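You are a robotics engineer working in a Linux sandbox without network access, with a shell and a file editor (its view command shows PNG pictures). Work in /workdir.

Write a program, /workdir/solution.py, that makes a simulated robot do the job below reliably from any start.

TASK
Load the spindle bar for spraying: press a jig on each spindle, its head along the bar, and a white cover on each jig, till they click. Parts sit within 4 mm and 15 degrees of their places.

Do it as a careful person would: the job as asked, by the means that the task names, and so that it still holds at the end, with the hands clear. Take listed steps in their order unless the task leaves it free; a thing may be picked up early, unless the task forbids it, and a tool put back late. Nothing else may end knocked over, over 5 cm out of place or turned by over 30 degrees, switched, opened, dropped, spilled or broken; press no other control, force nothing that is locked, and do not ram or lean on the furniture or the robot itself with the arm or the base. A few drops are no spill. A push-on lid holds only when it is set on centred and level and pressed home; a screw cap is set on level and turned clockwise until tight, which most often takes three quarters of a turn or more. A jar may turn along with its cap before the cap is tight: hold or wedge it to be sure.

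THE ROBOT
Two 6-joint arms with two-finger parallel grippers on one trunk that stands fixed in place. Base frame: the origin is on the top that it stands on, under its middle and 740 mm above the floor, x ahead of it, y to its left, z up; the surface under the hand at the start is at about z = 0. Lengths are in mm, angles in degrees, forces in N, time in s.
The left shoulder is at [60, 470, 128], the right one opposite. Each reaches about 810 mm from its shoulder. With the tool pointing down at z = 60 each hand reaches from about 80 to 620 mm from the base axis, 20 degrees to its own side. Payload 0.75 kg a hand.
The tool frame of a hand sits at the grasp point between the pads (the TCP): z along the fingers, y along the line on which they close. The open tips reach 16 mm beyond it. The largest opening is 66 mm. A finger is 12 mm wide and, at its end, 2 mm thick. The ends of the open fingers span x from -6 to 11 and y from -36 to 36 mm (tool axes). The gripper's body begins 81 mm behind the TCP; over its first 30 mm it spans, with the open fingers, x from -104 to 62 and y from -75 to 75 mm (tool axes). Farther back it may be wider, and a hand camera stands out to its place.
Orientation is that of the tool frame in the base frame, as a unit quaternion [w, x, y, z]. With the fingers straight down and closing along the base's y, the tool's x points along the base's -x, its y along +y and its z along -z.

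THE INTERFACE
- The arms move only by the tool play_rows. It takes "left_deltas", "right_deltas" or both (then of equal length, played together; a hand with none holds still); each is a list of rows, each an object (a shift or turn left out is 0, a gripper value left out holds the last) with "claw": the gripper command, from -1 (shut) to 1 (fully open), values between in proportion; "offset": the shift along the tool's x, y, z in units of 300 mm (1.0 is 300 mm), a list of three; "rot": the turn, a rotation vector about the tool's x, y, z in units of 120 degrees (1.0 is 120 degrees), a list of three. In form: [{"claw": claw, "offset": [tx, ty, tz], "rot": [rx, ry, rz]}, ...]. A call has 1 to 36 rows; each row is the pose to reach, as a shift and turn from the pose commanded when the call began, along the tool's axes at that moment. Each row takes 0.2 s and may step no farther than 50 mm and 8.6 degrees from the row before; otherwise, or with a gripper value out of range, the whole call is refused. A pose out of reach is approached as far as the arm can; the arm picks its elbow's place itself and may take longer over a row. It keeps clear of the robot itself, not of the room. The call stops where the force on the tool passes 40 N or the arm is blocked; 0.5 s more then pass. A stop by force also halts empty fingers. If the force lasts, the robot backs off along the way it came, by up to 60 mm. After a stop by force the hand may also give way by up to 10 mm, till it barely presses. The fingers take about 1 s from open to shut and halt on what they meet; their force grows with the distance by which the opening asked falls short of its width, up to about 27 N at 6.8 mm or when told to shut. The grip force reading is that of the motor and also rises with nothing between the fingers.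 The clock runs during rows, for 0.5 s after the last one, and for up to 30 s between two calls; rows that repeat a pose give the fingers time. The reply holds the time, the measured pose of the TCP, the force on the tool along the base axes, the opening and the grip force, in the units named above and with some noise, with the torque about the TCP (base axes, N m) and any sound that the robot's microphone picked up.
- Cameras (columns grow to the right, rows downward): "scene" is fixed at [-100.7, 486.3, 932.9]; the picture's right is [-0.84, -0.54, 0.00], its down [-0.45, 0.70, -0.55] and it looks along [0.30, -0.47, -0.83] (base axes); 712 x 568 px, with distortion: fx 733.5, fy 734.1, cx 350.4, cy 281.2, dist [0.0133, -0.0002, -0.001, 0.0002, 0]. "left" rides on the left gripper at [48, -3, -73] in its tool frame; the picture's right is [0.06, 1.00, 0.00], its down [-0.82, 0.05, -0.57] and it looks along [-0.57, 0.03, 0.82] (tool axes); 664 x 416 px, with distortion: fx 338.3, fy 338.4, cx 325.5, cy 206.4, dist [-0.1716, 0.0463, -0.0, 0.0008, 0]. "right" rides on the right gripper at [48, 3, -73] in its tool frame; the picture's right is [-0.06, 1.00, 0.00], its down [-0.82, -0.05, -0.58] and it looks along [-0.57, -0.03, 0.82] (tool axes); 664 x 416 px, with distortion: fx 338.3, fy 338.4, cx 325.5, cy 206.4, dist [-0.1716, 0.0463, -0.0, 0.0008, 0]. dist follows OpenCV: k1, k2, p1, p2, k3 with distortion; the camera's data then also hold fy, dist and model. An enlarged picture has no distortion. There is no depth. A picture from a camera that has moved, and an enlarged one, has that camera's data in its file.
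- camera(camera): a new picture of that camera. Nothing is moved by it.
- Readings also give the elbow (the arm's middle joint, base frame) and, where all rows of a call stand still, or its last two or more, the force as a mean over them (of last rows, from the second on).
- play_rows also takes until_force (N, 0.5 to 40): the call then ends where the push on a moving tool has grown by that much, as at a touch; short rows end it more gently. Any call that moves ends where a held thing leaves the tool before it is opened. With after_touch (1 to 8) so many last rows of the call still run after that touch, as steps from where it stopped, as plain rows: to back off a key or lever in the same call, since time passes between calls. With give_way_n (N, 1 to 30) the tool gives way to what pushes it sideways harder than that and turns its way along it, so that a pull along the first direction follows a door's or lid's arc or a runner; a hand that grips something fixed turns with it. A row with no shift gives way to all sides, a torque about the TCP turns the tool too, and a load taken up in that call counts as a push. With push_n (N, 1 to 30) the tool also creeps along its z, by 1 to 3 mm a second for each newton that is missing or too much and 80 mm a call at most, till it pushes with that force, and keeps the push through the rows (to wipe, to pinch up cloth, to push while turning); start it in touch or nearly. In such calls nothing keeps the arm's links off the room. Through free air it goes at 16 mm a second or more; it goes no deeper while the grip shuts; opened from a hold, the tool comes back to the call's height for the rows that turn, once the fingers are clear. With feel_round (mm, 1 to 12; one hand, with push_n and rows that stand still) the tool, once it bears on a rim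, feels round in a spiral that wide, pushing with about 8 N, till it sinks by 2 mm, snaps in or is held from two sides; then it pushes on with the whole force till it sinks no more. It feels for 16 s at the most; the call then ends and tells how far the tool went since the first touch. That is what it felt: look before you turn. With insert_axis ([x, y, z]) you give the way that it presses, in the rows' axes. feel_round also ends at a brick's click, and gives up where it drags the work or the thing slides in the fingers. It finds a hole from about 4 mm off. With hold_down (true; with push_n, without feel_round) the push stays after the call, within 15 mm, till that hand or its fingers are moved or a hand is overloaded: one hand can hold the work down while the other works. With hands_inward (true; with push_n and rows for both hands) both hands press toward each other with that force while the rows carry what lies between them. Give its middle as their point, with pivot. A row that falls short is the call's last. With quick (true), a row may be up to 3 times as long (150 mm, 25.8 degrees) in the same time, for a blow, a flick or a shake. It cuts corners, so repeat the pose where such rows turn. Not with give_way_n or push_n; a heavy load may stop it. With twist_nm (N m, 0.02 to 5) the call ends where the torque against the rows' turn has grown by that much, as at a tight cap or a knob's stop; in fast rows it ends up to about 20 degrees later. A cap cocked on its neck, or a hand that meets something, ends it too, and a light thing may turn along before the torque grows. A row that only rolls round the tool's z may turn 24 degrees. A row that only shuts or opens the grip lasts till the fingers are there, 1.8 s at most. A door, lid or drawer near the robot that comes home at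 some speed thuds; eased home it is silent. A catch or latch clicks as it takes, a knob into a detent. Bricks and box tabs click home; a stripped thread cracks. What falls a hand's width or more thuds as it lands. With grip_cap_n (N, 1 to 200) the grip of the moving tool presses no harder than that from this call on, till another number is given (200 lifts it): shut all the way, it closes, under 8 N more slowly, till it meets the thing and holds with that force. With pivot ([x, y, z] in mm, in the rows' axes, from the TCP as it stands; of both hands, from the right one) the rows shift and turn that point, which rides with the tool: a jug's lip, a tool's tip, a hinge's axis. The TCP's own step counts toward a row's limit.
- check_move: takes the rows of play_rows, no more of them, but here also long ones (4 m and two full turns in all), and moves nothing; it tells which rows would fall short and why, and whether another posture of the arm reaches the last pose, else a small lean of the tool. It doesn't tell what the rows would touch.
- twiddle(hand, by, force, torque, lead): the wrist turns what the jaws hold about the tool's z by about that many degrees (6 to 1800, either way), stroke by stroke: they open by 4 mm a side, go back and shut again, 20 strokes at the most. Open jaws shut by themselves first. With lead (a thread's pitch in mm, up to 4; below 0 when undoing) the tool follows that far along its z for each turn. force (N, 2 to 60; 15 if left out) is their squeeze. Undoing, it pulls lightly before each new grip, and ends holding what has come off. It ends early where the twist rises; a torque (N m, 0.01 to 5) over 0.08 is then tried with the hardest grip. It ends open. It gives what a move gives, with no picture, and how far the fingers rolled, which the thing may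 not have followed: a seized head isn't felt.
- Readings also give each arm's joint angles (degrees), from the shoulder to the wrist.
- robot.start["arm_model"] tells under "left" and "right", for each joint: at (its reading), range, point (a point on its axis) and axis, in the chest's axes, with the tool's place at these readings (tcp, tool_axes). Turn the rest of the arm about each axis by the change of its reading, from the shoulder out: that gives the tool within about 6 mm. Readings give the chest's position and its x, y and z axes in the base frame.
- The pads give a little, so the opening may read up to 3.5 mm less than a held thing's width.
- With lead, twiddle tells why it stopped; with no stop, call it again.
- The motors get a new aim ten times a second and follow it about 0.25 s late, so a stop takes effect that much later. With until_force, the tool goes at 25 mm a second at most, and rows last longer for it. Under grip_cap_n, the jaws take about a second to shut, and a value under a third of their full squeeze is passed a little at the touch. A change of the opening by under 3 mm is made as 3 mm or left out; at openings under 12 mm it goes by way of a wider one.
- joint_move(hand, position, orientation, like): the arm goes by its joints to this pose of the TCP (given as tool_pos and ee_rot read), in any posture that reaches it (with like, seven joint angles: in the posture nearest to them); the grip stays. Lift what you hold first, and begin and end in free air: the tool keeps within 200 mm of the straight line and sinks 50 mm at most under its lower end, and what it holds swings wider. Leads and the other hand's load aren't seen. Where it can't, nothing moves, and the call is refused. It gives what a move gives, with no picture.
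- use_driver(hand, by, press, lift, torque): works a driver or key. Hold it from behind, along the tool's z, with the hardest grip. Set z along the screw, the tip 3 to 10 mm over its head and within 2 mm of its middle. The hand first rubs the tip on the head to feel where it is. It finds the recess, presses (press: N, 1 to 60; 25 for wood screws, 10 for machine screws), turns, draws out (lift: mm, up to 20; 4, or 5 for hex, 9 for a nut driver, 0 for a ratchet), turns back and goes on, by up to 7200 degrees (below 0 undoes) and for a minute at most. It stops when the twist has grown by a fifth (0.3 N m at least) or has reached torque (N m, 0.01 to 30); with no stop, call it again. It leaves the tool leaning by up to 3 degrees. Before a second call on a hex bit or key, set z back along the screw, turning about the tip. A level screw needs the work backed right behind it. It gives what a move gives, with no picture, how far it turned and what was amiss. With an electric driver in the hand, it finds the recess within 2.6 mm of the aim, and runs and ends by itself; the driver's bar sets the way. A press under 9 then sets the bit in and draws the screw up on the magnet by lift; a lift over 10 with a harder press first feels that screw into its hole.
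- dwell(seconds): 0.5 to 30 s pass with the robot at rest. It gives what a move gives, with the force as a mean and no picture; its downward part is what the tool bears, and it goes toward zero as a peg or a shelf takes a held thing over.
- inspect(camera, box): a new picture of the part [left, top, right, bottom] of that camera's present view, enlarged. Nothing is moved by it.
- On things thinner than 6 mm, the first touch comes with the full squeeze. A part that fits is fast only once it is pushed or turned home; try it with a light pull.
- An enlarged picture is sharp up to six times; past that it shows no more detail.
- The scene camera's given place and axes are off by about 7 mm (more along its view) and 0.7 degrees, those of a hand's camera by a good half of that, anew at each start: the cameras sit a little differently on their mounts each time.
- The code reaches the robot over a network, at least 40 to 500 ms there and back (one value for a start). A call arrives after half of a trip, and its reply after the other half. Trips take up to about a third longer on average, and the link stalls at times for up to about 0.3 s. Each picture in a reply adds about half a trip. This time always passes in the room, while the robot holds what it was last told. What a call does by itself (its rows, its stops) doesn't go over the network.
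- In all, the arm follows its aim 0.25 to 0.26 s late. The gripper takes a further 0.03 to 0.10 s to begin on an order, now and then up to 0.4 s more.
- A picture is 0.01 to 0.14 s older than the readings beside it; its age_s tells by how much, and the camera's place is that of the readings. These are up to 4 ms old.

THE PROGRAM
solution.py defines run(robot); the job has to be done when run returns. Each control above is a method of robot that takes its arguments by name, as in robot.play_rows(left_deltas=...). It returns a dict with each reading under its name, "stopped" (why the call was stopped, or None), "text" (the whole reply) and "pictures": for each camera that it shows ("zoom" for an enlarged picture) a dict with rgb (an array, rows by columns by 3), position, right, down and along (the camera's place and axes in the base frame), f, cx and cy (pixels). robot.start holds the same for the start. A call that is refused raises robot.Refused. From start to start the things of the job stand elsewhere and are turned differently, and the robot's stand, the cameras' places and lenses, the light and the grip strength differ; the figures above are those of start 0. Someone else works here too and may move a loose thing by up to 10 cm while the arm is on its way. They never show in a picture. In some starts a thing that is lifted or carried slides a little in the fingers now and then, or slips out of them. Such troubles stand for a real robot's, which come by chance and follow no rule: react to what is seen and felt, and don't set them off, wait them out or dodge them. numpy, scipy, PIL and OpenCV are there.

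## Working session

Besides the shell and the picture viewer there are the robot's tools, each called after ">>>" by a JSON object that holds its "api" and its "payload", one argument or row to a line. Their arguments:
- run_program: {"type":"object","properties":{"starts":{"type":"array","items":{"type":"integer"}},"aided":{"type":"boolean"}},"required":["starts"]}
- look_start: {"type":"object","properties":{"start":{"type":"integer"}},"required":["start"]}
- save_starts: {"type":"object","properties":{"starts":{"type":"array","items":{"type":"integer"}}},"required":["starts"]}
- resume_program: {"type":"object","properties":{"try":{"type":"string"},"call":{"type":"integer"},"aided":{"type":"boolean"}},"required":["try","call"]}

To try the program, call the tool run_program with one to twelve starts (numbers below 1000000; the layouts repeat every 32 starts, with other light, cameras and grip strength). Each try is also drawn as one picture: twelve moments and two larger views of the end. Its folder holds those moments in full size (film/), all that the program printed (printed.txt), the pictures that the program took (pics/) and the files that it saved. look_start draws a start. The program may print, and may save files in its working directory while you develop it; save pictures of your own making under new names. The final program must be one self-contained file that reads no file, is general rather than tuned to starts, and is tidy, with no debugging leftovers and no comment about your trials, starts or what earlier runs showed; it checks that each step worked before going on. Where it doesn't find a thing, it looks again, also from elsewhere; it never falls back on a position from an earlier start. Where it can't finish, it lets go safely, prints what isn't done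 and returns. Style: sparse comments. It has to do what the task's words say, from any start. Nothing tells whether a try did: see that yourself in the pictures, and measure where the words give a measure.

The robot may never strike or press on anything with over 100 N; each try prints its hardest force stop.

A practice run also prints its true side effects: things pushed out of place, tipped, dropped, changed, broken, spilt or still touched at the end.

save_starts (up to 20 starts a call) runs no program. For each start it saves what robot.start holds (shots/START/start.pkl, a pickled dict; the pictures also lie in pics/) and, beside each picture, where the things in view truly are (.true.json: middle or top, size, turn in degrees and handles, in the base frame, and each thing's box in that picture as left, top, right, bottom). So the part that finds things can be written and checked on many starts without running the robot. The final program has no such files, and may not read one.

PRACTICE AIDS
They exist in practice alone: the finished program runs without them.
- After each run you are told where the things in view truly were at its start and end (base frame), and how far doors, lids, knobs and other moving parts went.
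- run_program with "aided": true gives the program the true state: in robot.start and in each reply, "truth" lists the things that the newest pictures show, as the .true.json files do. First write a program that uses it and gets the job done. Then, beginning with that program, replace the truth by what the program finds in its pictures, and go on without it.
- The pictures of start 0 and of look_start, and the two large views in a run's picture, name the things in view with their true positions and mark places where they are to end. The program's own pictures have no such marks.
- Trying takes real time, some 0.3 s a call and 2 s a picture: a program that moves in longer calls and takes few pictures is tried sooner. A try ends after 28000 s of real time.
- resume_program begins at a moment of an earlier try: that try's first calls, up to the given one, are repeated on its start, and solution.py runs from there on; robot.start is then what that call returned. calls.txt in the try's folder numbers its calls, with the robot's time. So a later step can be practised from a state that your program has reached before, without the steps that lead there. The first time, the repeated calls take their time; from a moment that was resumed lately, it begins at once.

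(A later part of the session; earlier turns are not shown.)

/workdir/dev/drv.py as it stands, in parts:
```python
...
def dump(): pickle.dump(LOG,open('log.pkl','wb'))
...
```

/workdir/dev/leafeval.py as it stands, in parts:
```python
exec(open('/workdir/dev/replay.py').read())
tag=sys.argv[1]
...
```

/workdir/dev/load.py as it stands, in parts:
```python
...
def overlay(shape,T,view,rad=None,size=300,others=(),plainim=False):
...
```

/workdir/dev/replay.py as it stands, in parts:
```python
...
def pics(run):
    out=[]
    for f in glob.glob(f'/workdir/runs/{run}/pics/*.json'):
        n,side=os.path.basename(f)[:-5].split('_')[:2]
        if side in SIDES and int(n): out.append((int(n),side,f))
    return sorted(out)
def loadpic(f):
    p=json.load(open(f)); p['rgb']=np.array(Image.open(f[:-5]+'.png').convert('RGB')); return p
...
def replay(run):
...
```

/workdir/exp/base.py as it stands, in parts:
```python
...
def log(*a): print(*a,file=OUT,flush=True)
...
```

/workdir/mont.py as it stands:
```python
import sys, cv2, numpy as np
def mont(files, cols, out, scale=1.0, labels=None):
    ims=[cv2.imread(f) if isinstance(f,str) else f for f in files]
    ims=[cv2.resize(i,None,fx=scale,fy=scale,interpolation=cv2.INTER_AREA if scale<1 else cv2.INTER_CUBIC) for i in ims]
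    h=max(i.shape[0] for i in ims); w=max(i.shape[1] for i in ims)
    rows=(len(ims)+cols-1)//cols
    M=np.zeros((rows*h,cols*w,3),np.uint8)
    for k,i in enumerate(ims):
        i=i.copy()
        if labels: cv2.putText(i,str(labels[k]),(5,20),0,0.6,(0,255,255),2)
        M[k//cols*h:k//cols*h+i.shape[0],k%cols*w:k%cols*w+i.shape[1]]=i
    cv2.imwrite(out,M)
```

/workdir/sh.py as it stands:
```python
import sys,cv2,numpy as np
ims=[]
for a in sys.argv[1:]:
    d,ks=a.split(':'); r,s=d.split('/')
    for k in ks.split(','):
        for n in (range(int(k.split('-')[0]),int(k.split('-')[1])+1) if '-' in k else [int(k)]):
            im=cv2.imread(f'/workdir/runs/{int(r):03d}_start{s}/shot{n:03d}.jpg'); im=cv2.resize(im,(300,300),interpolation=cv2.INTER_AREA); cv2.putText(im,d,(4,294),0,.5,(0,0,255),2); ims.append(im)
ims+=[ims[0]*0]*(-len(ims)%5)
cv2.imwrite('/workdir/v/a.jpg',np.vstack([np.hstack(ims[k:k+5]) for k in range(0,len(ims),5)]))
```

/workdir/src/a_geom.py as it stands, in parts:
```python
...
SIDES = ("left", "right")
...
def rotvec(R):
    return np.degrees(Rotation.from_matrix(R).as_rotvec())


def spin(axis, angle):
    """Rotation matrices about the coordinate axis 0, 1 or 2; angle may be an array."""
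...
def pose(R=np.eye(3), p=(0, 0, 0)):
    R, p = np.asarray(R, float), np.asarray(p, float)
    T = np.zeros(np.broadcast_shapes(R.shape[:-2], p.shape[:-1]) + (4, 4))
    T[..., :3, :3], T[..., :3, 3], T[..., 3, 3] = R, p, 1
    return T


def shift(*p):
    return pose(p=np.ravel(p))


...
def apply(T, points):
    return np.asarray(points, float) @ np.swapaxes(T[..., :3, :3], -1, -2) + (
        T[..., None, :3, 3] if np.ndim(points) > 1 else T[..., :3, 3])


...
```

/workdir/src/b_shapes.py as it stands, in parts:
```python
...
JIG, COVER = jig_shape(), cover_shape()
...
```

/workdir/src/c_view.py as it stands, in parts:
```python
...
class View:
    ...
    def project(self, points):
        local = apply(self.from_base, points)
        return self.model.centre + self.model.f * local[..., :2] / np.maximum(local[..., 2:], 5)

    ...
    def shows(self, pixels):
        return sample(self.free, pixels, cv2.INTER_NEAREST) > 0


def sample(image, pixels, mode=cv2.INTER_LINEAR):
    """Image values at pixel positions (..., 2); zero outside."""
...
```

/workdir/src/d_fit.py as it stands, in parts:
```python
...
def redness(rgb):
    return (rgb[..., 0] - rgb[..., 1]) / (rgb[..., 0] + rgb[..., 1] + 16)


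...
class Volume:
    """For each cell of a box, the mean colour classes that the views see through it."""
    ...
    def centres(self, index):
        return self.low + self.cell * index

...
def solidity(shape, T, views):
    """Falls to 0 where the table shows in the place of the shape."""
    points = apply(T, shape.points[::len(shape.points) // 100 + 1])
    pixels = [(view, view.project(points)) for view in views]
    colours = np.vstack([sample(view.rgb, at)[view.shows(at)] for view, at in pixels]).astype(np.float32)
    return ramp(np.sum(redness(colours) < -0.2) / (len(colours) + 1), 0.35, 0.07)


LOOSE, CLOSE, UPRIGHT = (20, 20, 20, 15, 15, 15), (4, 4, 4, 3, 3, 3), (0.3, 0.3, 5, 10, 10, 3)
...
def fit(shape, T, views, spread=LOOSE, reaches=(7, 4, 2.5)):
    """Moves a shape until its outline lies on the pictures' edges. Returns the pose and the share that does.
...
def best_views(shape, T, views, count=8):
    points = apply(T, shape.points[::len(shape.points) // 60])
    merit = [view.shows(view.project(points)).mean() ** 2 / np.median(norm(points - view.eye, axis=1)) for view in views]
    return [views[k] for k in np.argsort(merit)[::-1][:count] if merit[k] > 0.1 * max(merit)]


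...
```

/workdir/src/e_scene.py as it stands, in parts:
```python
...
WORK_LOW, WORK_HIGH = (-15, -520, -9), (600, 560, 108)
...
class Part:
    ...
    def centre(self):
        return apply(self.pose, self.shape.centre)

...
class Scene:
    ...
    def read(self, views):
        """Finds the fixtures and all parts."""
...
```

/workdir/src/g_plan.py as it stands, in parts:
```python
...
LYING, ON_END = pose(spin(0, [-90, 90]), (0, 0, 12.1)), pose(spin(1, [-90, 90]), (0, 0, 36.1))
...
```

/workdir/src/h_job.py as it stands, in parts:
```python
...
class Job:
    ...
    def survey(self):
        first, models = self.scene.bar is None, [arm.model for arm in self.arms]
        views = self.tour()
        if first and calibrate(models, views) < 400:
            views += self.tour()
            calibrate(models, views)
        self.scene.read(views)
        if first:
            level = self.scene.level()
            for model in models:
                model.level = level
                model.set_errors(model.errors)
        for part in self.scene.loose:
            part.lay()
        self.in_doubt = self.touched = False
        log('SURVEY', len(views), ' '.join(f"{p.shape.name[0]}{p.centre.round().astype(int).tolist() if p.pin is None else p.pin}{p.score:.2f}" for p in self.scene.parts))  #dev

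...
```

```bash
cd /workdir && for s in 129 135; do echo == $s; grep -B8 -A1 'TROUBLE Lost a cover' runs/042_start$s/log.txt | cut -c1-190; done; cat dev/replay.py; cat src/e_scene.py
```

```text
== 129
   F 16 [ 2.8 -1.4 18.6] -1.4
   F 20 [ 3.7 -4.2 21.3] -1.7
   !! left ['heard: snap'] None 599.2
   F 24 [ 2.8 -3.2 23.8] -2.4
   pushed [-0.  -2.4 -1.1 -0.3 -0.1 -0.2] F [ 0.4  0.8 -0.5]
 seat True [-0.3 -0.3  0.7 -0.   0.2 -1.1] 0.84
[45]MOVE right cover [119.9   0.1  36.1] 1 2.3 tip[-3  0 -4] a[-0.5  0.  -0.9] x[-0.9  0.   0.5] 36.2 447.9
 examine 2 [-1.4 -0.1 -5.   3.8 -1.8  0.2] [-0.2 -0.1 -0.2  1.9 -2.1 -0.2] 0.4
[46][47]TROUBLE Lost a cover isn't where it was
  spindle 0 [-0.1  0.   0.2  0.1  0.   0.3] 0.61 [-2.7 -1.4 -6.6 -6.5 -1.   0.4] 0.37
== 135
 examine 2 [ 0.6  0.1  0.1 -0.5  0.   1.4] [-0.   0.  -0.  -0.1  0.   0.7] 0.93
[94][95] grasp [ 0.7 -0.3 -0.5 -0.1 -0.3  0.1] [ 2.4  9.  -1.5] opening 28.1 28.8 [ 0.7 -0.4 -0.2  0.  -0.4  0.1] [ 2.2  5.1 -0.4]
 in hand [ 0.5 -0.6  0.5 -2.7  0.1 -1.8] 0.88 0.88 28.1
[96] in hand [ 0.3  0.8  0.  -0.6  0.2 -0.8] 0.67 0.67 28.1
[97] down [ 0.8  0.  -0.1  0.1  0.2 -0.1] [ 0.8 -1.   4.7] 8.7 -0.6
  leave [ 0.8 -0.3  0.6] 2.0
MOVE left cover [119.9  -0.1  36.1] 3 1.7 tip[ 3  0 -4] a[ 0.5  0.  -0.9] x[0.9 0.  0.5] 36.2 1126.5
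 examine 2 [ 0.6 -7.4 -7.3  8.1  0.2 -0.3] [-0.2 -1.5 -1.1 -2.3 -0.1 -4.3] 0.39
[98][99]TROUBLE Lost a cover isn't where it was
  spindle 0 [-0.3 -0.7  4.6 -2.6 -0.3 -4.8] 0.46 [-0.1  0.5 -0.7 -0.4  0.2 -5.4] 0.72
exec(open('/workdir/dev/load.py').read())
from PIL import Image
def pics(run):
    out=[]
    for f in glob.glob(f'/workdir/runs/{run}/pics/*.json'):
        n,side=os.path.basename(f)[:-5].split('_')[:2]
        if side in SIDES and int(n): out.append((int(n),side,f))
    return sorted(out)
def loadpic(f):
    p=json.load(open(f)); p['rgb']=np.array(Image.open(f[:-5]+'.png').convert('RGB')); return p
def groups(run):
    P=pics(run); G=[[P[0]]]
    for a,b in zip(P,P[1:]):
        if b[0]-a[0]<=3 or (b[0]-a[0]<=5 and len(G[-1])>8): G[-1].append(b)
        else: G.append([b])
    return [g for g in G if len(g)>15]
def surveys(run):
    P=pics(run); out=[]; k=1
    while k<len(P):
        if P[k][1]=='right' and P[k-1][1]=='left' and k>=11 and all(p[1]=='left' for p in P[k-11:k]) and all(p[1]=='right' for p in P[k:k+11]) and P[k+10][0]-P[k-11][0]<75:
            out.append([p for p in P[max(0,k-13):k] if p[1]=='left']+[p for p in P[k:k+13] if p[1]=='right']); k+=12
        k+=1
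    return out
def replay(run):
    s=int(run.split('start')[1]); start=startof(s) if os.path.exists(f'/workdir/shots/{s}') else None
    if start is None:
        start=startof(s%32)
    models={x:Model(x,start) for x in SIDES}; S=surveys(run)
    mk=lambda L:[View(loadpic(f),models[x],66.) for n,x,f in L]
    f=f'/tmp/rep_{run}.pkl'; sc=Scene()
    if not os.path.exists(f):
        v0=mk(S[0]); calibrate(list(models.values()),v0); sc.read(v0); level=sc.level()
        pickle.dump((level,[m.errors for m in models.values()],(sc.bar,sc.rack,sc.tray,sc.leaflet)),open(f,'wb'))
    level,errors,(sc.bar,sc.rack,sc.tray,sc.leaflet)=pickle.load(open(f,'rb')); sc.parts=[]
    for m,e in zip(models.values(),errors): m.level=level; m.set_errors(e)
    return sc,S,mk
log=lambda *a:None
diff=lambda A,B:np.r_[(inv(A)@B)[:3,3],rotvec((inv(A)@B)[:3,:3])]


# ---------------------------------------------------------------- the scene

def body(stand, shoulder):
    sheets = [lathe(stand)] + [lathe(shoulder, *SHOULDER[side][:2]) for side in SIDES]
    return np.vstack([refine(sheet, 9).reshape(-1, 3) for sheet in sheets])


BODY = body([(50, 0), (50, 60), (35, 110), (30, 420), (0, 420)], [(105, 0), (105, 22), (72, 22), (72, 90), (60, 170), (0, 170)])
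# The robot keeps its hands at some distance from its own body.
KEEP_OUT = body([(58, 0), (58, 55), (40, 110), (33, 420), (0, 420)],
                [(130, 0), (128, 35), (112, 75), (85, 110), (66, 150), (60, 170), (0, 170)])
WALLS = refine(box_sides((-105, 800), (-630, 630), (0, 560))[:, [2, 3, 0, 1]], 18).reshape(-1, 3)
# The leaflet, with a margin that grows toward its top.
TENT = LEAFLET.points * [1.025, 1, 1] + np.outer(2 + (LEAFLET.points[:, 2] / 60) ** 2, [0, 1, 0.5])
WORK_LOW, WORK_HIGH = (-15, -520, -9), (600, 560, 108)
HALF_TURNS = pose(spin(2, [0, 180]))


class Part:
    def __init__(self, shape, T, score, pin=None):
        self.shape, self.pose = shape, T
        self.score = score      # how well that pose fits the pictures
        self.pin = pin          # the spindle that it is on
        self.home = False       # whether it has clicked there
        self.pressed = False    # whether it has been pressed on once more
        self.was_home = False   # whether it had clicked before something came loose
        self.moves = 0          # how often it has been put down

    @property
    def centre(self):
        return apply(self.pose, self.shape.centre)

    @property
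    def points(self):
        return apply(self.pose, self.shape.points)

    def lay(self):
        """Puts a pose that is nearly at rest on the table exactly there, and no pose below it."""
        flat = flatten(self.shape, self.pose)[0]
        flat = raised(flat, nearest_rest(self.shape, flat)[2, 3] - flat[2, 3])
        if np.abs(apply(flat, self.shape.points) - self.points).max() < 3.5 and apply(flat, self.shape.centre)[2] > self.centre[2] - 2:
            self.pose = flat
        self.pose = raised(self.pose, max(0, -self.points[:, 2].min()))

    def seen_at(self, T, score):
        """A mounted part that is seen to sit askew or proud counts as loose again."""
        self.score = score
        if score > SURE and min(self.shape.displacement(place, T) for place in self.pose @ HALF_TURNS) > 9:
            self.pose, self.pin, self.home = T, None, False


class Scene:
    def __init__(self):
        self.bar = self.rack = self.tray = self.leaflet = None
        self.parts = []
        self.failed = []        # tool poses at which a grasp went wrong

    def of(self, shape):
        return [part for part in self.parts if part.shape is shape]

    @property
    def loose(self):
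        return [part for part in self.parts if part.pin is None]

    @property
    def mounted(self):
        return [part for part in self.parts if part.pin is not None]

    def on_pin(self, shape, pin):
        return next((part for part in self.of(shape) if part.pin == pin), None)

    def topmost(self, pin):
        return self.on_pin(COVER, pin) or self.on_pin(JIG, pin)

    def place(self, shape, pin):
        """The pose of a jig or cover that is home on this spindle."""
        jig = self.on_pin(JIG, pin)
        seat = jig.pose if jig else self.bar @ shift(PINS[pin], 0, SEAT_HEIGHT)
        return seat if shape is JIG else seat @ shift(0, 0, COVER_HEIGHT)

    def open_pins(self, shape):
        return [pin for pin in range(6) if not self.on_pin(shape, pin)]

    def jigs_to_come(self):
        return np.vstack([np.zeros((0, 3))] + [apply(self.place(JIG, pin), JIG.points) for pin in self.open_pins(JIG)]).astype(np.float32)

    def cloud(self, *without, robot=KEEP_OUT):
        """Surface points of all that a hand must keep clear of, apart from the table."""
        points = [robot, WALLS] + [part.points for part in self.parts if part not in without]
        if self.bar is not None:
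            points += [apply(self.bar, BAR.points), apply(self.rack, RACK.points), apply(self.tray, TRAY.points), apply(self.leaflet, TENT)]
        return np.vstack(points).astype(np.float32)

    def behind_bar(self, points):
        return apply(inv(self.bar), points)[..., 1] * np.sign(self.bar[0, 1])

    def find_fixtures(self, volume, views):
        self.rack = best_fit(RACK, [find_fixture(RACK, volume, WHITE, 30, (-1, 0, 1))], views, UPRIGHT, 12)[0]
        bar, score = best_fit(BAR, [find_fixture(BAR, volume, GREY, 16, (-1, 0, 1))], views, UPRIGHT, 12)
        if self.bar is None:
            if score < 0.18:
                raise Lost("the spindle bar isn't found")
            self.bar = bar
        elif BAR.displacement(self.bar, bar) > 5 and score > best_fit(BAR, [self.bar], views, np.full(6, 0.2), 12)[1] + 0.1:
            for part in self.parts:
                part.pose = bar @ inv(self.bar) @ part.pose
            self.bar = bar
        T = find_fixture(TRAY, volume, PALE, 7, where=lambda points: (self.behind_bar(points) < -60) & (np.abs(points[:, 1]) < 400))
        self.tray = fit_tray(T, views)
        T = find_fixture(LEAFLET, volume, WHITE, 3, (0,), YAWS[YAWS[:, 0, 1] < -0.8], lambda points: self.behind_bar(points) > 20)
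        T, score = best_fit(LEAFLET, [T @ shift(0, y, 0) for y in (0, 7, 14)], views, UPRIGHT, 14)
        if score < 0.7:
            T = best_fit(LEAFLET, T @ pose(p=grid(range(-144, 145, 12), [0], [0])), views, UPRIGHT, 14)[0]
        self.leaflet = T

    def check_spindle(self, pin, views):
        """Looks for a jig and a cover on a spindle, whether they were put there or fell onto it."""
        seats = self.place(JIG, pin) @ HALF_TURNS
        jig, jig_score = best_fit(JIG, seats, views)
        cover, cover_score = best_fit(COVER, [raised(seats[0], COVER_HEIGHT + up) for up in (0, 12, 24)], views)
        log('  spindle', pin, diff(seats[0], jig), round(jig_score, 2), diff(self.place(COVER, pin), cover), round(cover_score, 2))  #dev
        seat = seats[gap(seats, jig)[1].argmin()]
        if cover_score > jig_score:
            jig, jig_score = self.place(JIG, pin) if self.on_pin(JIG, pin) else seat, cover_score
        else:
            cover_score = 0.0
        for shape, place, T, score in ((JIG, seat, jig, jig_score), (COVER, self.place(COVER, pin), cover, cover_score)):
            if score > SURE and not self.on_pin(shape, pin):
                self.parts.append(Part(shape, place, score, pin))
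            if self.on_pin(shape, pin):
                self.on_pin(shape, pin).seen_at(T, score)
        if jig_score > SURE and not cover_score and self.on_pin(JIG, pin):
            self.note_turn(self.on_pin(JIG, pin), jig)

    def note_turn(self, jig, T):
        """Keeps how a mounted jig is seen to be turned, for its cover; turned too far, it counts as loose again."""
        seen, kept = (np.degrees(np.arctan(np.divide(*(x @ self.bar[:3, :2])[::-1]))) for x in (T[:3, 0], jig.pose[:3, 0]))
        if abs(seen - kept) > 4:
            log('  TURN', jig.pin, round(kept, 1), round(seen, 1))  #dev
            jig.pose = jig.pose @ pose(spin(2, seen - kept))
        if abs(seen) > 12.5:
            jig.pin, jig.home = None, False

    def find_loose_parts(self, volume, views):
        """Makes up six of each kind; a mounted part that wasn't seen gives way to one that is found elsewhere."""
        doubted = [part for part in self.parts if part.score < LIKELY]
        self.parts = [part for part in self.parts if part not in doubted]
        volume.erase(ORANGE, lambda points: self.in_leaflet(points, -0.45))
        volume.erase(WHITE, lambda points: self.in_leaflet(points, 0.5) | self.in_rack(points) | (points[:, 2] > 75))
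        for part, colour in itertools.product(self.parts, (ORANGE, WHITE)):
            volume.erase(colour, lambda points: part.shape.distance(apply(inv(part.pose), points)) < 13)
        for shape in (JIG, COVER):
            wanted = max(0, 6 - len(self.of(shape)))
            found = find_parts(shape, volume, views, wanted, self.can_rest)
            if shape is COVER and sum(score > PLAIN for _, score in found) < wanted:
                self.whiten(volume, [apply(T, COVER.points) for T, score in found if score > PLAIN])
                found = find_parts(shape, volume, views, wanted, self.can_rest, found)
            rivals = [Part(shape, *one) for one in found] + [part for part in doubted if part.shape is shape and part.score > 0.27]
            for part in sorted(rivals, key=lambda part: -(SURE if part.home else part.score)):
                if len(self.of(shape)) < 6 and all(overlap(shape, part.pose, other.pose) < 0.3 for other in self.of(shape)):
                    self.parts.append(part)

    def can_rest(self, shape, T):
        """Whether a loose part could stay at T; a jig may lie on others that aren't known yet."""
        lowest = apply(T, shape.points)[:, 2].min()
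        return lowest < 8 or (lowest < 38 and (shape is JIG or shape.distance(apply(inv(T), self.cloud(robot=BODY))).min() < 5))

    def whiten(self, volume, covers):
        """A cover in shadow, or with its inside up, isn't white: counts all unknown things on the table as white."""
        cloud = np.vstack([self.cloud(robot=BODY), *covers])
        cloud = cloud[(cloud[:, 2] < 60) & (np.abs(apply(inv(self.tray), cloud) - TRAY.centre) > TRAY.high + [1, 1, -5]).any(1)]
        things = cKDTree(cloud[:, :2])
        volume.colours[WHITE] = sum(volume.colours[colour] for colour in (GREY, DARK, WHITE))
        volume.erase(WHITE, lambda points: (np.abs(points[:, 2] - 15) > 14) | (points[:, 0] > 560) | self.in_leaflet(points, 0.5))
        volume.erase(WHITE, lambda points: things.query(points[:, :2], distance_upper_bound=7)[0] < 7)

    def read(self, views):
        """Finds the fixtures and all parts."""
        volume = Volume(views, WORK_LOW, WORK_HIGH)
        self.parts = self.mounted
        self.find_fixtures(volume, views)
        for pin in range(6):
            self.check_spindle(pin, views)
        self.find_loose_parts(volume, views)

    def in_leaflet(self, points, slope):
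        x, y, z = apply(inv(self.leaflet), points).T
        return (np.abs(x) < 212 + np.maximum(0, slope * z - 0.5 * y)) & (y < 4 + slope * z)

    def in_rack(self, points):
        x, y, z = apply(inv(self.rack), points).T
        return (np.abs(x) < np.where(z < 15, 158, 139)) & (np.abs(y) < 24) & (z < 48)

    def level(self):
        """Moves everything so that the table is at z = 0, and returns that move."""
        feet = [apply(self.bar, [x, 0, 0]) for x in (-200, 0, 200)] + [apply(self.rack, [x, 0, 0]) for x in (-100, 100)]
        lying = [part.points for part in self.parts if abs(part.pose[2, 2]) < 0.12 and abs(part.pose[2, 0]) < 0.08]
        feet = np.array(feet + [[*points.mean(0)[:2], points[:, 2].min()] for points in lying])
        A, plane = np.c_[feet[:, :2], np.ones(len(feet))], np.array([0, 0, self.bar[2, 3]])
        for tolerance in (4, 2, 1, 1):
            weight = 1 / (1 + ((A @ plane - feet[:, 2]) / tolerance) ** 2) ** 2
            plane = np.linalg.solve(A.T @ (A * weight[:, None]) + np.diag([1e4, 1e4, 0]), A.T @ (weight * feet[:, 2]))
        move = pose(rot(np.degrees([-plane[1], plane[0], 0])), [0, 0, -plane[2]])
        self.bar, self.rack, self.tray, self.leaflet = move @ [self.bar, self.rack, self.tray, self.leaflet]
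        for part in self.parts:
            part.pose = move @ part.pose
        return move


def table_clearance(poses, opening):
    """Height of the hand's lowest point; the gripper's body counts as 6 mm larger."""
    corners = hand_corners(opening)
    heights = poses[..., 2, :3] @ corners.T + poses[..., 2, 3:]
    return (heights - 6 * (corners[:, 2] < -60)).min(-1)


def distances(T, opening, cloud, held=None):
    """Distance of each point from the hand at T, or from a held (shape, pose in the hand)."""
    local = apply(inv(T), cloud)
    least = np.minimum(finger_distance(local, opening), body_distance(local) - 5)
    return least if held is None else np.minimum(least, held[0].distance(apply(inv(held[1]), local)))


def clearance(T, opening, cloud, held=None, limit=15.0):
    """The least of these distances, up to the limit."""
    local = (cloud - T[:3, 3].astype(np.float32)) @ T[:3, :3].astype(np.float32)
    x, y, z = local.T
    least = limit
    near = local[(np.abs(x) < 28 + limit) & (np.abs(y) < opening / 2 + 26 + limit) & (z < 16 + limit) & (z > -73 - limit)]
    if len(near):
        least = min(least, finger_distance(near, opening).min())
    near = local[(z < limit - 64) & (z > -260) & (np.abs(y) < 81 + limit) & (np.abs(x + 22) < 91 + limit)]
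    if len(near):
        least = min(least, body_distance(near).min() - 5)
    if held is not None:
        shape, in_hand = held
        near = local[(np.abs(local - apply(in_hand, shape.centre).astype(np.float32)) < shape.radius + limit).all(1)]
        if len(near):
            least = min(least, shape.distance(apply(inv(in_hand), near)).min())
    return float(least)
```

```bash
cd /workdir && python sh.py 042/129:46-47 042/135:98-99 && sed -n 185,294p src/d_fit.py
```

```text
def all_rotations(directions=240, rolls=16):
    k = np.arange(directions) + 0.5
    tilts = spin(2, 137.508 * k) @ spin(1, np.degrees(np.arccos(1 - 2 * k / directions)))
    return (tilts[:, None] @ spin(2, np.arange(rolls) * 360 / rolls)).reshape(-1, 3, 3)


ROTATIONS, YAWS = all_rotations(), spin(2, np.arange(0, 360, 2))

BAR.template = [(grid(np.linspace(-268, 268, 15), [-18, 0, 18], [16]), {GREY: 1, PALE: -1}),
                (rim(283, 33, 16), {GREY: -1}), (grid(PINS, [0], [24, 36]), {DARK: 1})]
RACK.template = [(rim(128, 14, 30), {WHITE: 1}), (rim(142, 27, 30), {WHITE: -1}), (grid(HOLES, [0], [30]), {DARK: 0.5})]
TRAY.template = [(rim(82, 60, 7), {PALE: 1}), (rim(95, 73, 7), {PALE: -1})]
LEAFLET.template = [(grid(np.linspace(-203, 203, 15), [-7, -30], [3]), {WHITE: 1, GREEN: -0.5}),
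                    (grid(np.linspace(-203, 203, 15), [6], [0]), {WHITE: -1, GREEN: 0.5}),
                    (grid([-204, 204], [-6, -12], [0]), {GREEN: -0.5}), (grid([-217, 217], [-4, -10], [0]), {GREEN: 0.5})]

# A part's template is centred on its anchor, a point that shows its colour from all sides.
JIG.colour, JIG.anchor, JIG.halo, JIG.flatness = ORANGE, np.array([0, 4.7, 55]), 8, 0.02
JIG.template = [(grid([0], [0], [3, 9, 15, 21, 27]), {DARK: 1, GREY: 0.4}),
                (np.array([(0, 0, 42), (0, 2.5, 48), (0, 4.7, 55), (0, 7, 62), (0, 9, 69)]), {ORANGE: 1}),
                (grid([-27, -14, 14, 27], [9], [72]), {ORANGE: 0.6, GREY: 0.2}),
                (grid([-28, -14, 14, 28], [-6, 7], [84, 95]), {ORANGE: 0.8, GREY: 0.8}),
                (np.vstack([grid([-13, 13], [3], [45, 58]), grid([-26, 26], [8], [60]), grid([-40, 40], [4], [75, 90])]), {ORANGE: -1})]
JIG.twins = pose(spin(2, [0, 180]))
COVER.colour, COVER.anchor, COVER.halo, COVER.flatness = WHITE, np.zeros(3), 13, 0.05
COVER.template = [(np.vstack([grid([-30, -15, 0, 15, 30], [-11, 11], [-9, 6]), grid([-30, -15, 0, 15, 30], [0], [13])]), {WHITE: 1, GREY: 0.5, GREEN: -1}),
                  (np.vstack([grid([-24, 0, 24], [-20, 20], [0]), grid([-24, 0, 24], [0], [-22, 22]), grid([-43, 43], [-6, 6], [0])]), {WHITE: -1})]
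COVER.twins = pose(spin(0, [0, 90, 180, 270]))


def find_fixture(shape, volume, colour, height, rises=(0,), rotations=YAWS[:90], where=None):
    """The pose of a thing that stands on the table and shows this colour above its origin."""
    floor = int(round(-volume.low[2] / volume.cell))
    layer = ndimage.uniform_filter(volume.colours[colour][:, :, floor + int(height / volume.cell)], 5)
    if where is not None:
        layer = layer * where(volume.centres(grid(*map(range, layer.shape), [floor]))).reshape(layer.shape)
    cells = np.argwhere(layer >= max(0.35 * layer.max(), np.quantile(layer, 0.8)))
    seeds = np.vstack([np.c_[cells, np.full(len(cells), floor + rise)] for rise in rises])
    return volume.search(shape.template, seeds, rotations, 1)[0]


def fit_tray(T, views):
    """The clear tray is a little less green than the table: moves its rim onto that step."""
    steps = grid(np.linspace(-6, 6, 9), np.linspace(-6, 6, 9), np.linspace(-4, 4, 5), np.linspace(-3, 3, 5))
    poses, contrast = T @ pose(spin(2, steps[:, 3]), steps[:, :3]), np.zeros(len(steps))
    edge = refine(box_sides((-1, 1), (-1, 1), (14, 14)), 0.15)[0]
    for view in best_views(TRAY, T, views, 12):
        image = redness(cv2.GaussianBlur(view.rgb.astype(np.float32), (0, 0), 0.7))
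        image[(image > -0.1) | (view.free == 0)] = np.nan
        inner, outer = (sample(image, view.project(apply(poses, edge * [88 + by, 66 + by, 1]))) for by in (-1.4, 1.4))
        contrast += np.nansum(np.clip(inner - outer, -0.05, 0.05), 1)
    return poses[contrast.argmax()]


def nearest_rest(shape, T):
    return max(shape.rests[:, 1], key=lambda rest: rest[2, :3] @ T[2, :3])


def flatten(shape, T):
    """The nearest pose in which the part lies flat, with the spread that is left to it."""
    centre = apply(T, shape.centre)
    rest = nearest_rest(shape, T)
    up = T[:3, :3] @ rest[2, :3]
    R = rot(unit(np.cross(up, UP)) * angle_between(up, UP)) @ T[:3, :3]
    level = np.abs(rest[2, :3]) > 0.9
    return pose(R, centre - R @ shape.centre), np.r_[np.where(level, 20, 0.7), np.full(3, 10)]


def refit(shape, T, views, loyalty=0.04):
    """Fits a part near T and in its look-alike poses. Lying flat is preferred, and T's own way up by loyalty."""
    found = []
    for twin, bonus in zip(shape.twins, (loyalty, 0, 0, 0)):
        loose, score = fit(shape, T @ twin, views)
        flat, spread = flatten(shape, loose)
        flat, flat_score = fit(shape, flat, views, spread)
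        found += [(score + bonus, loose, score), (flat_score + bonus + shape.flatness, flat, flat_score)]
    return max(found, key=lambda option: option[0])[1:]


def best_fit(shape, guesses, views, spread=LOOSE, count=10):
    near = best_views(shape, guesses[0], views, count)
    return max((fit(shape, guess, near, spread) for guess in guesses), key=lambda found: found[1])


def overlap(shape, A, B):
    return np.mean(shape.distance(apply(inv(A) @ B, shape.points)) < 2.5)


def find_parts(shape, volume, views, wanted, can_rest, found=()):
    """Poses and scores of loose parts, found one colour blob after the other."""
    found = list(found)
    template = [(points - shape.anchor, weights) for points, weights in shape.template]
    for _ in range(2 * (wanted - len(found)) + 6):
        blobs = ndimage.uniform_filter(volume.colours[shape.colour], 3)
        peak = np.array(np.unravel_index(blobs.argmax(), blobs.shape))
        if blobs.max() < 0.3 or sum(score > PLAIN for _, score in found) >= wanted:
            break
        seeds = np.argwhere(blobs > 0.5 * blobs.max())
        seeds = seeds[norm(seeds - peak, axis=1) < 45 / volume.cell]
        seeds = seeds[np.argsort(-blobs[tuple(seeds.T)])[:1200:2]]
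        guesses = [T @ shift(-shape.anchor) for T in volume.search(template, seeds, ROTATIONS, 10)]
        T = best_fit(shape, guesses, views, count=8)[0]
        T, score = refit(shape, T, best_views(shape, T, views, 10), 0)
        rivals = [other for other in found if overlap(shape, T, other[0]) > (0.3 if score > SURE else 0.15)]
        if score > LIKELY and can_rest(shape, T) and all(score > other[1] + 0.02 for other in rivals):
            found = [other for other in found if all(other is not rival for rival in rivals)] + [(T, score)]
            volume.erase(shape.colour, lambda points: shape.distance(apply(inv(T), points)) < shape.halo)
        else:
            volume.erase(shape.colour, lambda points: norm(points - volume.centres(peak), axis=1) < 25)
    return sorted(found, key=lambda part: -part[1])[:wanted]
```

View /workdir/v/a.jpg

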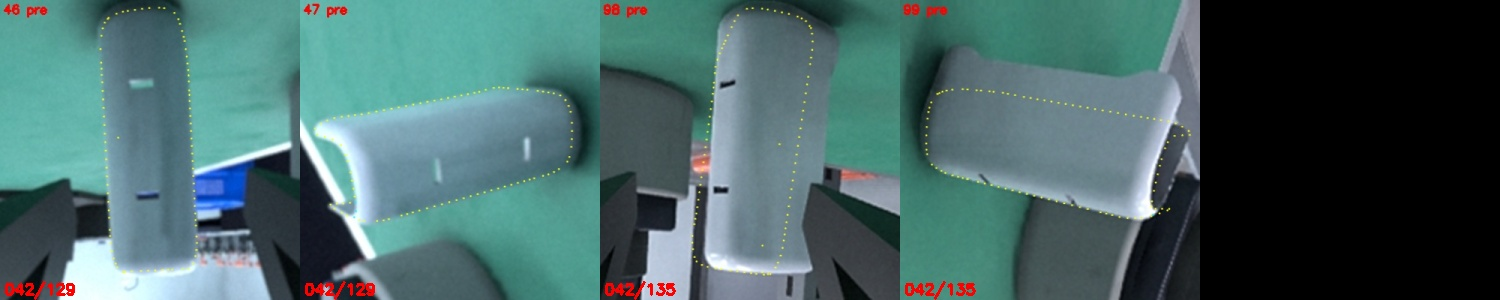

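```bash
cd /workdir && cat dev/load.py; cat > dev/t135.py <<'EOF'
exec(open('/workdir/dev/replay.py').read())
run=sys.argv[1]
sc,S,mk=replay(run); print(len(S),[len(s) for s in S])
np.set_printoptions(precision=2,suppress=True,linewidth=200)
for k in map(int,sys.argv[2:]):
    sc.parts=[]; views=mk(S[k]); sc.read(views)
    print(k,'leaflet',sc.leaflet[:2,3],rotvec(sc.leaflet[:3,:3]),'tray',sc.tray[:3,3],'rack',sc.rack[:3,3],'bar',sc.bar[:3,3])
    print(' '.join(f"{p.shape.name[0]}{p.centre.round().astype(int).tolist() if p.pin is None else p.pin}{p.score:.2f}" for p in sc.parts))
    pickle.dump(((sc.bar,sc.rack,sc.tray,sc.leaflet),[(p.shape is JIG,p.pose,p.score,p.pin) for p in sc.parts]),open(f'/tmp/sc_{run}_{k}.pkl','wb'))
EOF
(python dev/t135.py 042_start135 0 2 3 > /tmp/a.txt 2>&1 &  python dev/t135.py 042_start129 1 2 > /tmp/b.txt 2>&1; wait); cat /tmp/a.txt /tmp/b.txt; grep -B7 'SURVEY 25' runs/042_start135/log.txt | cut -c1-150
```

```text
import pickle,time,sys,glob,json,os
for _f in sorted(glob.glob('/workdir/src/[a-y]_*.py')): exec(compile(open(_f).read(),_f,'exec'))
np.set_printoptions(precision=2,suppress=True,linewidth=200)
sys.path.insert(0,'/workdir')
from mont import mont
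def startof(s): return pickle.load(open(f'/workdir/shots/{s}/start.pkl','rb'))
def survey(path):
    start,log=pickle.load(open(path+'/log.pkl','rb'))
    models={s:Model(s,start) for s in SIDES}
    views=[View(p,models[s],o) for s,p,o,t in log]
    return start,log,models,views
def bgr(a): return np.ascontiguousarray(a[...,::-1])
def surveyed(s):
    path=sorted(glob.glob(f'/workdir/runs/00[89]_start{s}')+glob.glob(f'/workdir/runs/01[67]_start{s}'))[-1]
    start,log,models,views=survey(path)
    if os.path.exists(path+'/cal.pkl'):
        for m,e in zip(models.values(),pickle.load(open(path+'/cal.pkl','rb'))): m.set_errors(e)
        for v in views: v.locate()
    else:
        n=calibrate(list(models.values()),views); print(s,'calibrated',n)
        pickle.dump([m.errors for m in models.values()],open(path+'/cal.pkl','wb'))
    truth={}
    for *_,t in log:
        for o in t or []: truth[(o['name'],*np.round(o['centre']))]=o
    return models,views,list(truth.values())
STARTS=[0,1,2,5,7,8,13,14,20,25,27]
def overlay(shape,T,view,rad=None,size=300,others=(),plainim=False):
    c=view.project(apply(T,shape.centre)); d=norm(view.eye-apply(T,shape.centre)); r=(rad or shape.radius*1.1)*view.model.f/d; k=size/(2*r)
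    M=np.array([[k,0,size/2-k*c[0]],[0,k,size/2-k*c[1]]])
    im=cv2.warpAffine(bgr(view.rgb),M,(size,size),flags=cv2.INTER_CUBIC)
    if plainim: return im
    for sh,TT in [(shape,T),*others]:
        at,n,al,outer=outline(sh,TT,view,600)
        for p,o in zip(view.project(at)@M[:,:2].T+M[:,2],outer): cv2.circle(im,(int(p[0]*16),int(p[1]*16)),10,(0,255,255) if o else (255,255,0),-1,cv2.LINE_AA,4)
    return im
def volume(s,views):
    f=f'/tmp/vol{s}.pkl'
    if os.path.exists(f): return pickle.load(open(f,'rb'))
    V=Volume(views,WORK_LOW,WORK_HIGH); pickle.dump(V,open(f,'wb')); return V
import types
def zoomviews(path='/workdir/runs/006_start2',s=2):
    models,_,truth=surveyed(s); out={}
    L=[e for e in pickle.load(open(path+'/log.pkl','rb')) if e[0]=='pic']
    for k,e in enumerate(L):
        if e[2] is None: 
            base=View(e[3],models[e[1]],66.); continue
        p=e[3]; v=View.__new__(View); v.rgb=p['rgb']
        v.pose=base.pose@inv(camera_pose(L[k-1][3]))@camera_pose(p); v.eye=v.pose[:3,3]; v.from_base=inv(v.pose)
        v.model=types.SimpleNamespace(f=p['f']*base.model.f/base.model.given_f,centre=np.array([p['cx'],p['cy']]))
        yy,xx=np.mgrid[:v.rgb.shape[0],:v.rgb.shape[1]]
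        P=apply(v.pose,np.c_[(np.c_[xx.ravel(),yy.ravel()]-v.model.centre)/v.model.f*100,np.full(xx.size,100)])
        v.free=base.shows(base.project(P)).reshape(xx.shape).astype(np.uint8); out[k]=v
    return out
log=lambda *a:None
diff=lambda A,B:np.r_[(inv(A)@B)[:3,3],rotvec((inv(A)@B)[:3,:3])]
4 [26, 26, 26, 26]
0 leaflet [467.58 -55.42] [ 1.4   1.4  89.52] tray [ 285. -169.    0.] rack [295.96 170.24  -0.04] bar [435.42  -0.05   0.05]
j[193, 27, 8]0.73 j[391, 317, 8]0.71 j[135, 197, 9]0.71 j[253, 312, 8]0.71 j[282, 375, 9]0.66 j[126, -129, 9]0.64 c[421, -324, 12]0.89 c[374, 15, 13]0.89 c[300, -8, 15]0.88 c[268, -376, 12]0.86 c[224, 206, 12]0.85 c[148, -166, 12]0.80
2 leaflet [467.1  -55.06] [ 1.61  1.52 89.54] tray [ 285. -169.    0.] rack [295.99 170.16  -0.3 ] bar [435.42  -0.05   0.05]
j00.70 c00.70 j10.71 c10.71 j20.68 c20.68 j30.68 j40.71 c40.71 j50.70 c50.70 c[122, -11, 36]0.70
3 leaflet [476.03 132.24] [-0.6   0.58 59.71] tray [ 285.  -170.5    0. ] rack [296.2  170.11  -0.29] bar [435.42  -0.05   0.05]
j00.67 c00.67 j10.64 c10.64 j20.68 c20.68 j30.66 j40.69 c40.69 j50.69 c50.69 c[122, -12, 36]0.74
5 [26, 26, 26, 26, 26]
1 leaflet [498.03  -5.76] [ 1.62  1.45 87.97] tray [ 282. -121.    0.] rack [289.26 219.11   0.13] bar [430.31  50.    -0.15]
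j00.61 j10.65 j20.65 j30.67 j40.67 j50.67 c[208, 187, 13]0.87 c[299, -290, 12]0.83 c[227, -299, 12]0.82 c[323, -161, 19]0.64 c[239, -161, 19]0.60 c[53, 370, 20]0.42
2 leaflet [498.    -5.18] [ 1.63  1.54 87.87] tray [ 282. -121.    0.] rack [289.36 219.07   0.04] bar [430.31  50.    -0.15]
j00.66 c00.66 j10.58 c10.58 j20.58 c20.58 j30.68 c30.68 j40.57 j50.76 c50.76
SURVEY 26 j10.71 j50.70 j20.68 j00.72 j40.70 j30.69 c10.71 c20.68 c50.70 c00.72 c40.70
  spindle 0 [-0.1 -0.6  4.1 -2.3  1.7 -5.5] 0.45 [-0.2  0.8 -0.4  0.4 -0.  -5.3] 0.67
  spindle 1 [-0.2 -0.2  4.7 -2.4 -0.1  0.2] 0.43 [-0.2  0.9 -0.4  0.5  0.   0.1] 0.64
  spindle 2 [ 0.2 -0.2  5.9 -2.1 -1.   1.1] 0.43 [-0.2  1.  -0.5  0.9 -0.1 -0. ] 0.68
  spindle 3 [-0.   0.1 -0.1 -0.5 -0.2 -1.1] 0.66 [ 3.1 -0.8 -6.6 -2.6  1.3 -0.8] 0.48
  spindle 4 [ 0.5 -0.1  4.1 -2.4 -2.2  2.8] 0.52 [ 0.   1.  -0.7  0.5  0.  -0.8] 0.69
  spindle 5 [-0.3 -0.2  3.  -2.4  1.4 -0.7] 0.46 [ 0.4  1.1 -1.   0.   0.5 -0.4] 0.69
SURVEY 25 j10.64 j50.69 j20.68 j00.67 j40.69 j30.66 c10.64 c20.68 c50.69 c00.67 c40.69 c[122, -12, 36]0.73
```

```bash
cd /workdir && cat > dev/t129.py <<'EOF'
exec(open('/workdir/dev/replay.py').read())
sc,S,mk=replay('042_start129')
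views=mk(S[2])
T=pose(spin(2,-73))@shift(0,0,0)
best=max((fit(COVER,shift(119.5,3,0)@pose(spin(2,y))@r,best_views(COVER,shift(120,3,36),views,10)) for y in range(0,360,30) for r in ON_END[:1]),key=lambda f:f[1])
print(best[0],best[1]); T=best[0]
ims=[]
for v in best_views(COVER,T,views,10):
    px=v.project(apply(T,COVER.points*[.85,.7,.7])); px=px[v.shows(px)]
    c=sample(v.rgb,px).astype(np.float32)
    rgb=v.rgb.astype(np.float32); ch=redness(rgb); table=(ch<-0.24)&(rgb[...,1]>rgb[...,2])&(v.free>0)
    print(v.model.side,len(px),np.percentile(redness(c),[10,50,90]),np.median(c,0),'tint',np.median(ch[table]).round(2),np.median(rgb[table],0),round(fit(COVER,T,[v],CLOSE)[1],2), round(solidity(COVER,T,[v]),2))
    ims.append(overlay(COVER,T,v,size=200,rad=55))
cv2.imwrite('/workdir/v/a.jpg',np.vstack([np.hstack(ims[:5]),np.hstack(ims[5:10])]))
V=Volume(views,WORK_LOW,WORK_HIGH)
idx=np.rint((apply(T,np.array([[x,0,5] for x in range(-30,31,10)]))-V.low)/V.cell).astype(int)
for i in idx: print(V.centres(i),[round(float(V.colours[c][tuple(i)]),2) for c in range(6)])
EOF
python dev/t129.py
```

```text
[[ -0.01  -0.83   0.56 119.26]
 [  0.    -0.56  -0.83   1.68]
 [  1.    -0.     0.    36.17]
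 [  0.     0.     0.     1.  ]] 0.47400183198245194
left 1074 [-0.11 -0.05 -0.03] [124. 154. 162.] tint -0.34 [ 68. 146. 125.] 0.86 0.96
right 1074 [-0.18 -0.14 -0.07] [106. 144. 158.] tint -0.36 [ 70. 156. 141.] 0.3 0.64
left 1074 [-0.12 -0.03 -0.02] [111. 119. 131.] tint -0.33 [ 70. 149. 127.] 0.83 1.0
left 1074 [-0.11 -0.1  -0.04] [123. 152. 160.] tint -0.33 [ 62. 132. 113.] 0.85 1.0
left 1074 [-0.1  -0.09 -0.05] [131. 158. 167.] tint -0.33 [ 66. 139. 119.] 0.77 1.0
right 1074 [-0.17 -0.15 -0.11] [108. 147. 163.] tint -0.34 [ 69. 148. 136.] 0.0 0.0
left 1074 [-0.1  -0.09 -0.05] [121. 147. 155.] tint -0.33 [ 60. 128. 109.] 0.77 0.89
left 1074 [-0.1  -0.09 -0.06] [117.  141.5 149. ] tint -0.33 [ 65. 138. 119.] 0.56 0.96
right 799 [-0.18 -0.16 -0.14] [ 89. 126. 138.] tint -0.37 [ 58. 136. 123.] 0.17 0.48
right 768 [-0.16 -0.15 -0.1 ] [112.  153.  167.5] tint -0.34 [ 71. 153. 140.] 0.26 0.4
[123.  -4.   6.] [0.36, 0.0, 0.45, 0.08, 0.09, 0.21]
[123.  -4.  15.] [0.26, 0.0, 0.62, 0.01, 0.08, 0.41]
[123.  -1.  27.] [0.25, 0.0, 0.58, 0.0, 0.14, 0.52]
[123.  -1.  36.] [0.2, 0.0, 0.66, 0.0, 0.12, 0.54]
[123.  -1.  45.] [0.16, 0.0, 0.79, 0.0, 0.03, 0.53]
[123.  -1.  57.] [0.02, 0.0, 0.7, 0.01, 0.25, 0.24]
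[123.  -1.  66.] [0.01, 0.0, 0.57, 0.16, 0.23, 0.1]
```

View /workdir/v/a.jpg

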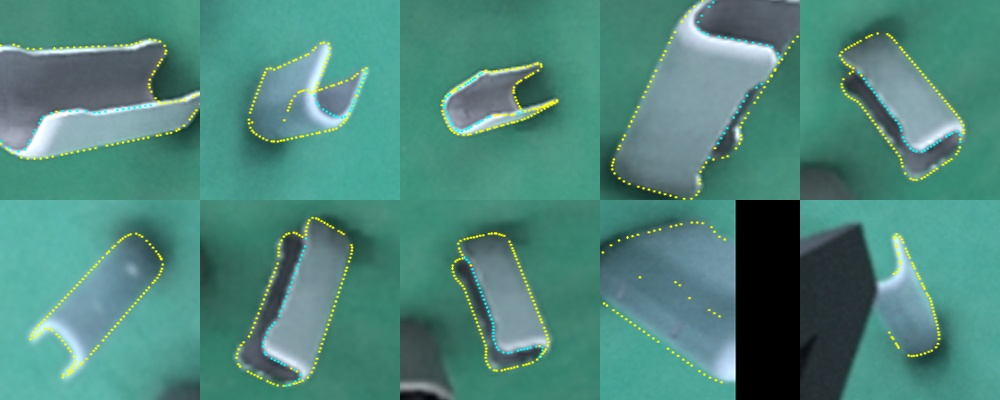

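```bash
cd /workdir && cat > dev/tint.py <<'EOF'
exec(open('/workdir/dev/replay.py').read())
rows=[]
for d in sorted(glob.glob('/workdir/runs/03[2-6]_start*')+glob.glob('/workdir/runs/04[12]_start*')):
    P=pics(os.path.basename(d))[:26]
    for side in SIDES:
        t=[];hi=[]
        for n,s,f in P:
            if s!=side: continue
            rgb=cv2.GaussianBlur(loadpic(f)['rgb'].astype(np.float32),(0,0),.7); ch=redness(rgb); table=(ch<-0.24)&(rgb[...,1]>rgb[...,2])
            if table.sum()>3000: t.append(np.median(ch[table]))
        rows.append((np.median(t),np.min(t),np.max(t),len(t)))
rows=np.array(rows); print(len(rows)); print(np.percentile(rows[:,0],[0,5,25,50,75,95,100])); print('within',np.percentile(rows[:,2]-rows[:,1],[50,90,100]),'n',rows[:,3].min())
EOF
python dev/tint.py; grep -n 'redness\|-0\.2[0-9]*\b' src/*.py | cut -c1-170
```

```text
84
[-0.36 -0.34 -0.33 -0.32 -0.31 -0.29 -0.27]
within [0.04 0.07 0.07] n 13.0
src/d_fit.py:12:def redness(rgb):
src/d_fit.py:19:    chroma, green, blue = redness(rgb), rgb[..., 1], rgb[..., 2]
src/d_fit.py:20:    table = (chroma < -0.24) & (green > blue) & (view.free > 0)
src/d_fit.py:23:    greens, oranges = ramp(chroma, -0.11, -0.2), ramp(chroma, 0.03, 0.13)
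src/d_fit.py:125:    return place, sure * ramp(redness(profile[:, :-4]), -0.26, -0.17)
src/d_fit.py:133:    return ramp(np.sum(redness(colours) < -0.2) / (len(colours) + 1), 0.35, 0.07)
src/d_fit.py:232:        image = redness(cv2.GaussianBlur(view.rgb.astype(np.float32), (0, 0), 0.7))
src/f_arm.py:13:LEADS = np.array([[-0.12, -0.15, 0, -0.2, -0.18, -0.2], [0.08, -0.2, 0, 0.2, 0.25, 0.15]])
```

```bash
cd /workdir && grep -H 'SURVEY' runs/0[2-4]*/log.txt | grep -E 'c\[[-0-9]+, [-0-9]+, 3[4-8]\]' | sed -E 's/:.*(c\[[-0-9]+, [-0-9]+, 3[4-8]\][0-9.]+).*/ \1/' | head -30; echo; echo "surveys with <6 covers or jigs or a weak one:"; python - <<'EOF'
import glob,re
for f in sorted(glob.glob('/workdir/runs/0[34]*/log.txt')):
    k=0
    for l in open(f):
        if 'SURVEY' in l:
            t=re.findall(r'([jc])(\[[^\]]*\]|\d)(\d\.\d\d)',l.split('SURVEY')[1])
            bad=[a+b+c for a,b,c in t if float(c)<0.5 and b[0]=='[']
            if len(t)!=12 or bad: print(f.split('/')[3],k,len(t),bad)
            k+=1
EOF
cat dev/edit.py
```

```text
runs/024_start5/log.txt c[320, 118, 36]0.67
runs/024_start5/log.txt c[320, 118, 36]0.68
runs/024_start5/log.txt c[116, -1, 36]0.63
runs/025_start20/log.txt c[190, 147, 36]0.58
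runs/026_start15/log.txt c[158, -43, 36]0.67
runs/032_start102/log.txt c[165, -54, 36]0.68
runs/032_start105/log.txt c[360, -241, 36]0.72
runs/033_start119/log.txt c[361, -279, 36]0.74
runs/034_start113/log.txt c[119, -160, 36]0.61
runs/042_start135/log.txt c[122, -12, 36]0.73

surveys with <6 covers or jigs or a weak one:
042_start129 0 12 ['j[291, 408, 9]0.49']
042_start129 1 12 ['c[-2, 18, 14]0.36']
042_start129 2 11 []
042_start129 3 11 []
042_start129 4 11 []
042_start135 2 11 []
042_start153 0 12 ['j[450, 422, 9]0.47']
042_start153 1 12 ['j[450, 422, 9]0.45']
def sub(path, old, new):
    path='/workdir/src/'+path+('' if path.endswith('.py') else '.py'); s=open(path).read()
    assert s.count(old)==1, (path, old, s.count(old))
    open(path,'w').write(s.replace(old,new))
def between(path, a, b, new):
    path='/workdir/src/'+path+('' if path.endswith('.py') else '.py'); s=open(path).read()
    assert s.count(a)==1, (path, a, s.count(a))
    i=s.index(a); j=s.index(b,i+1) if b else len(s)
    open(path,'w').write(s[:i]+new+s[j:])
```

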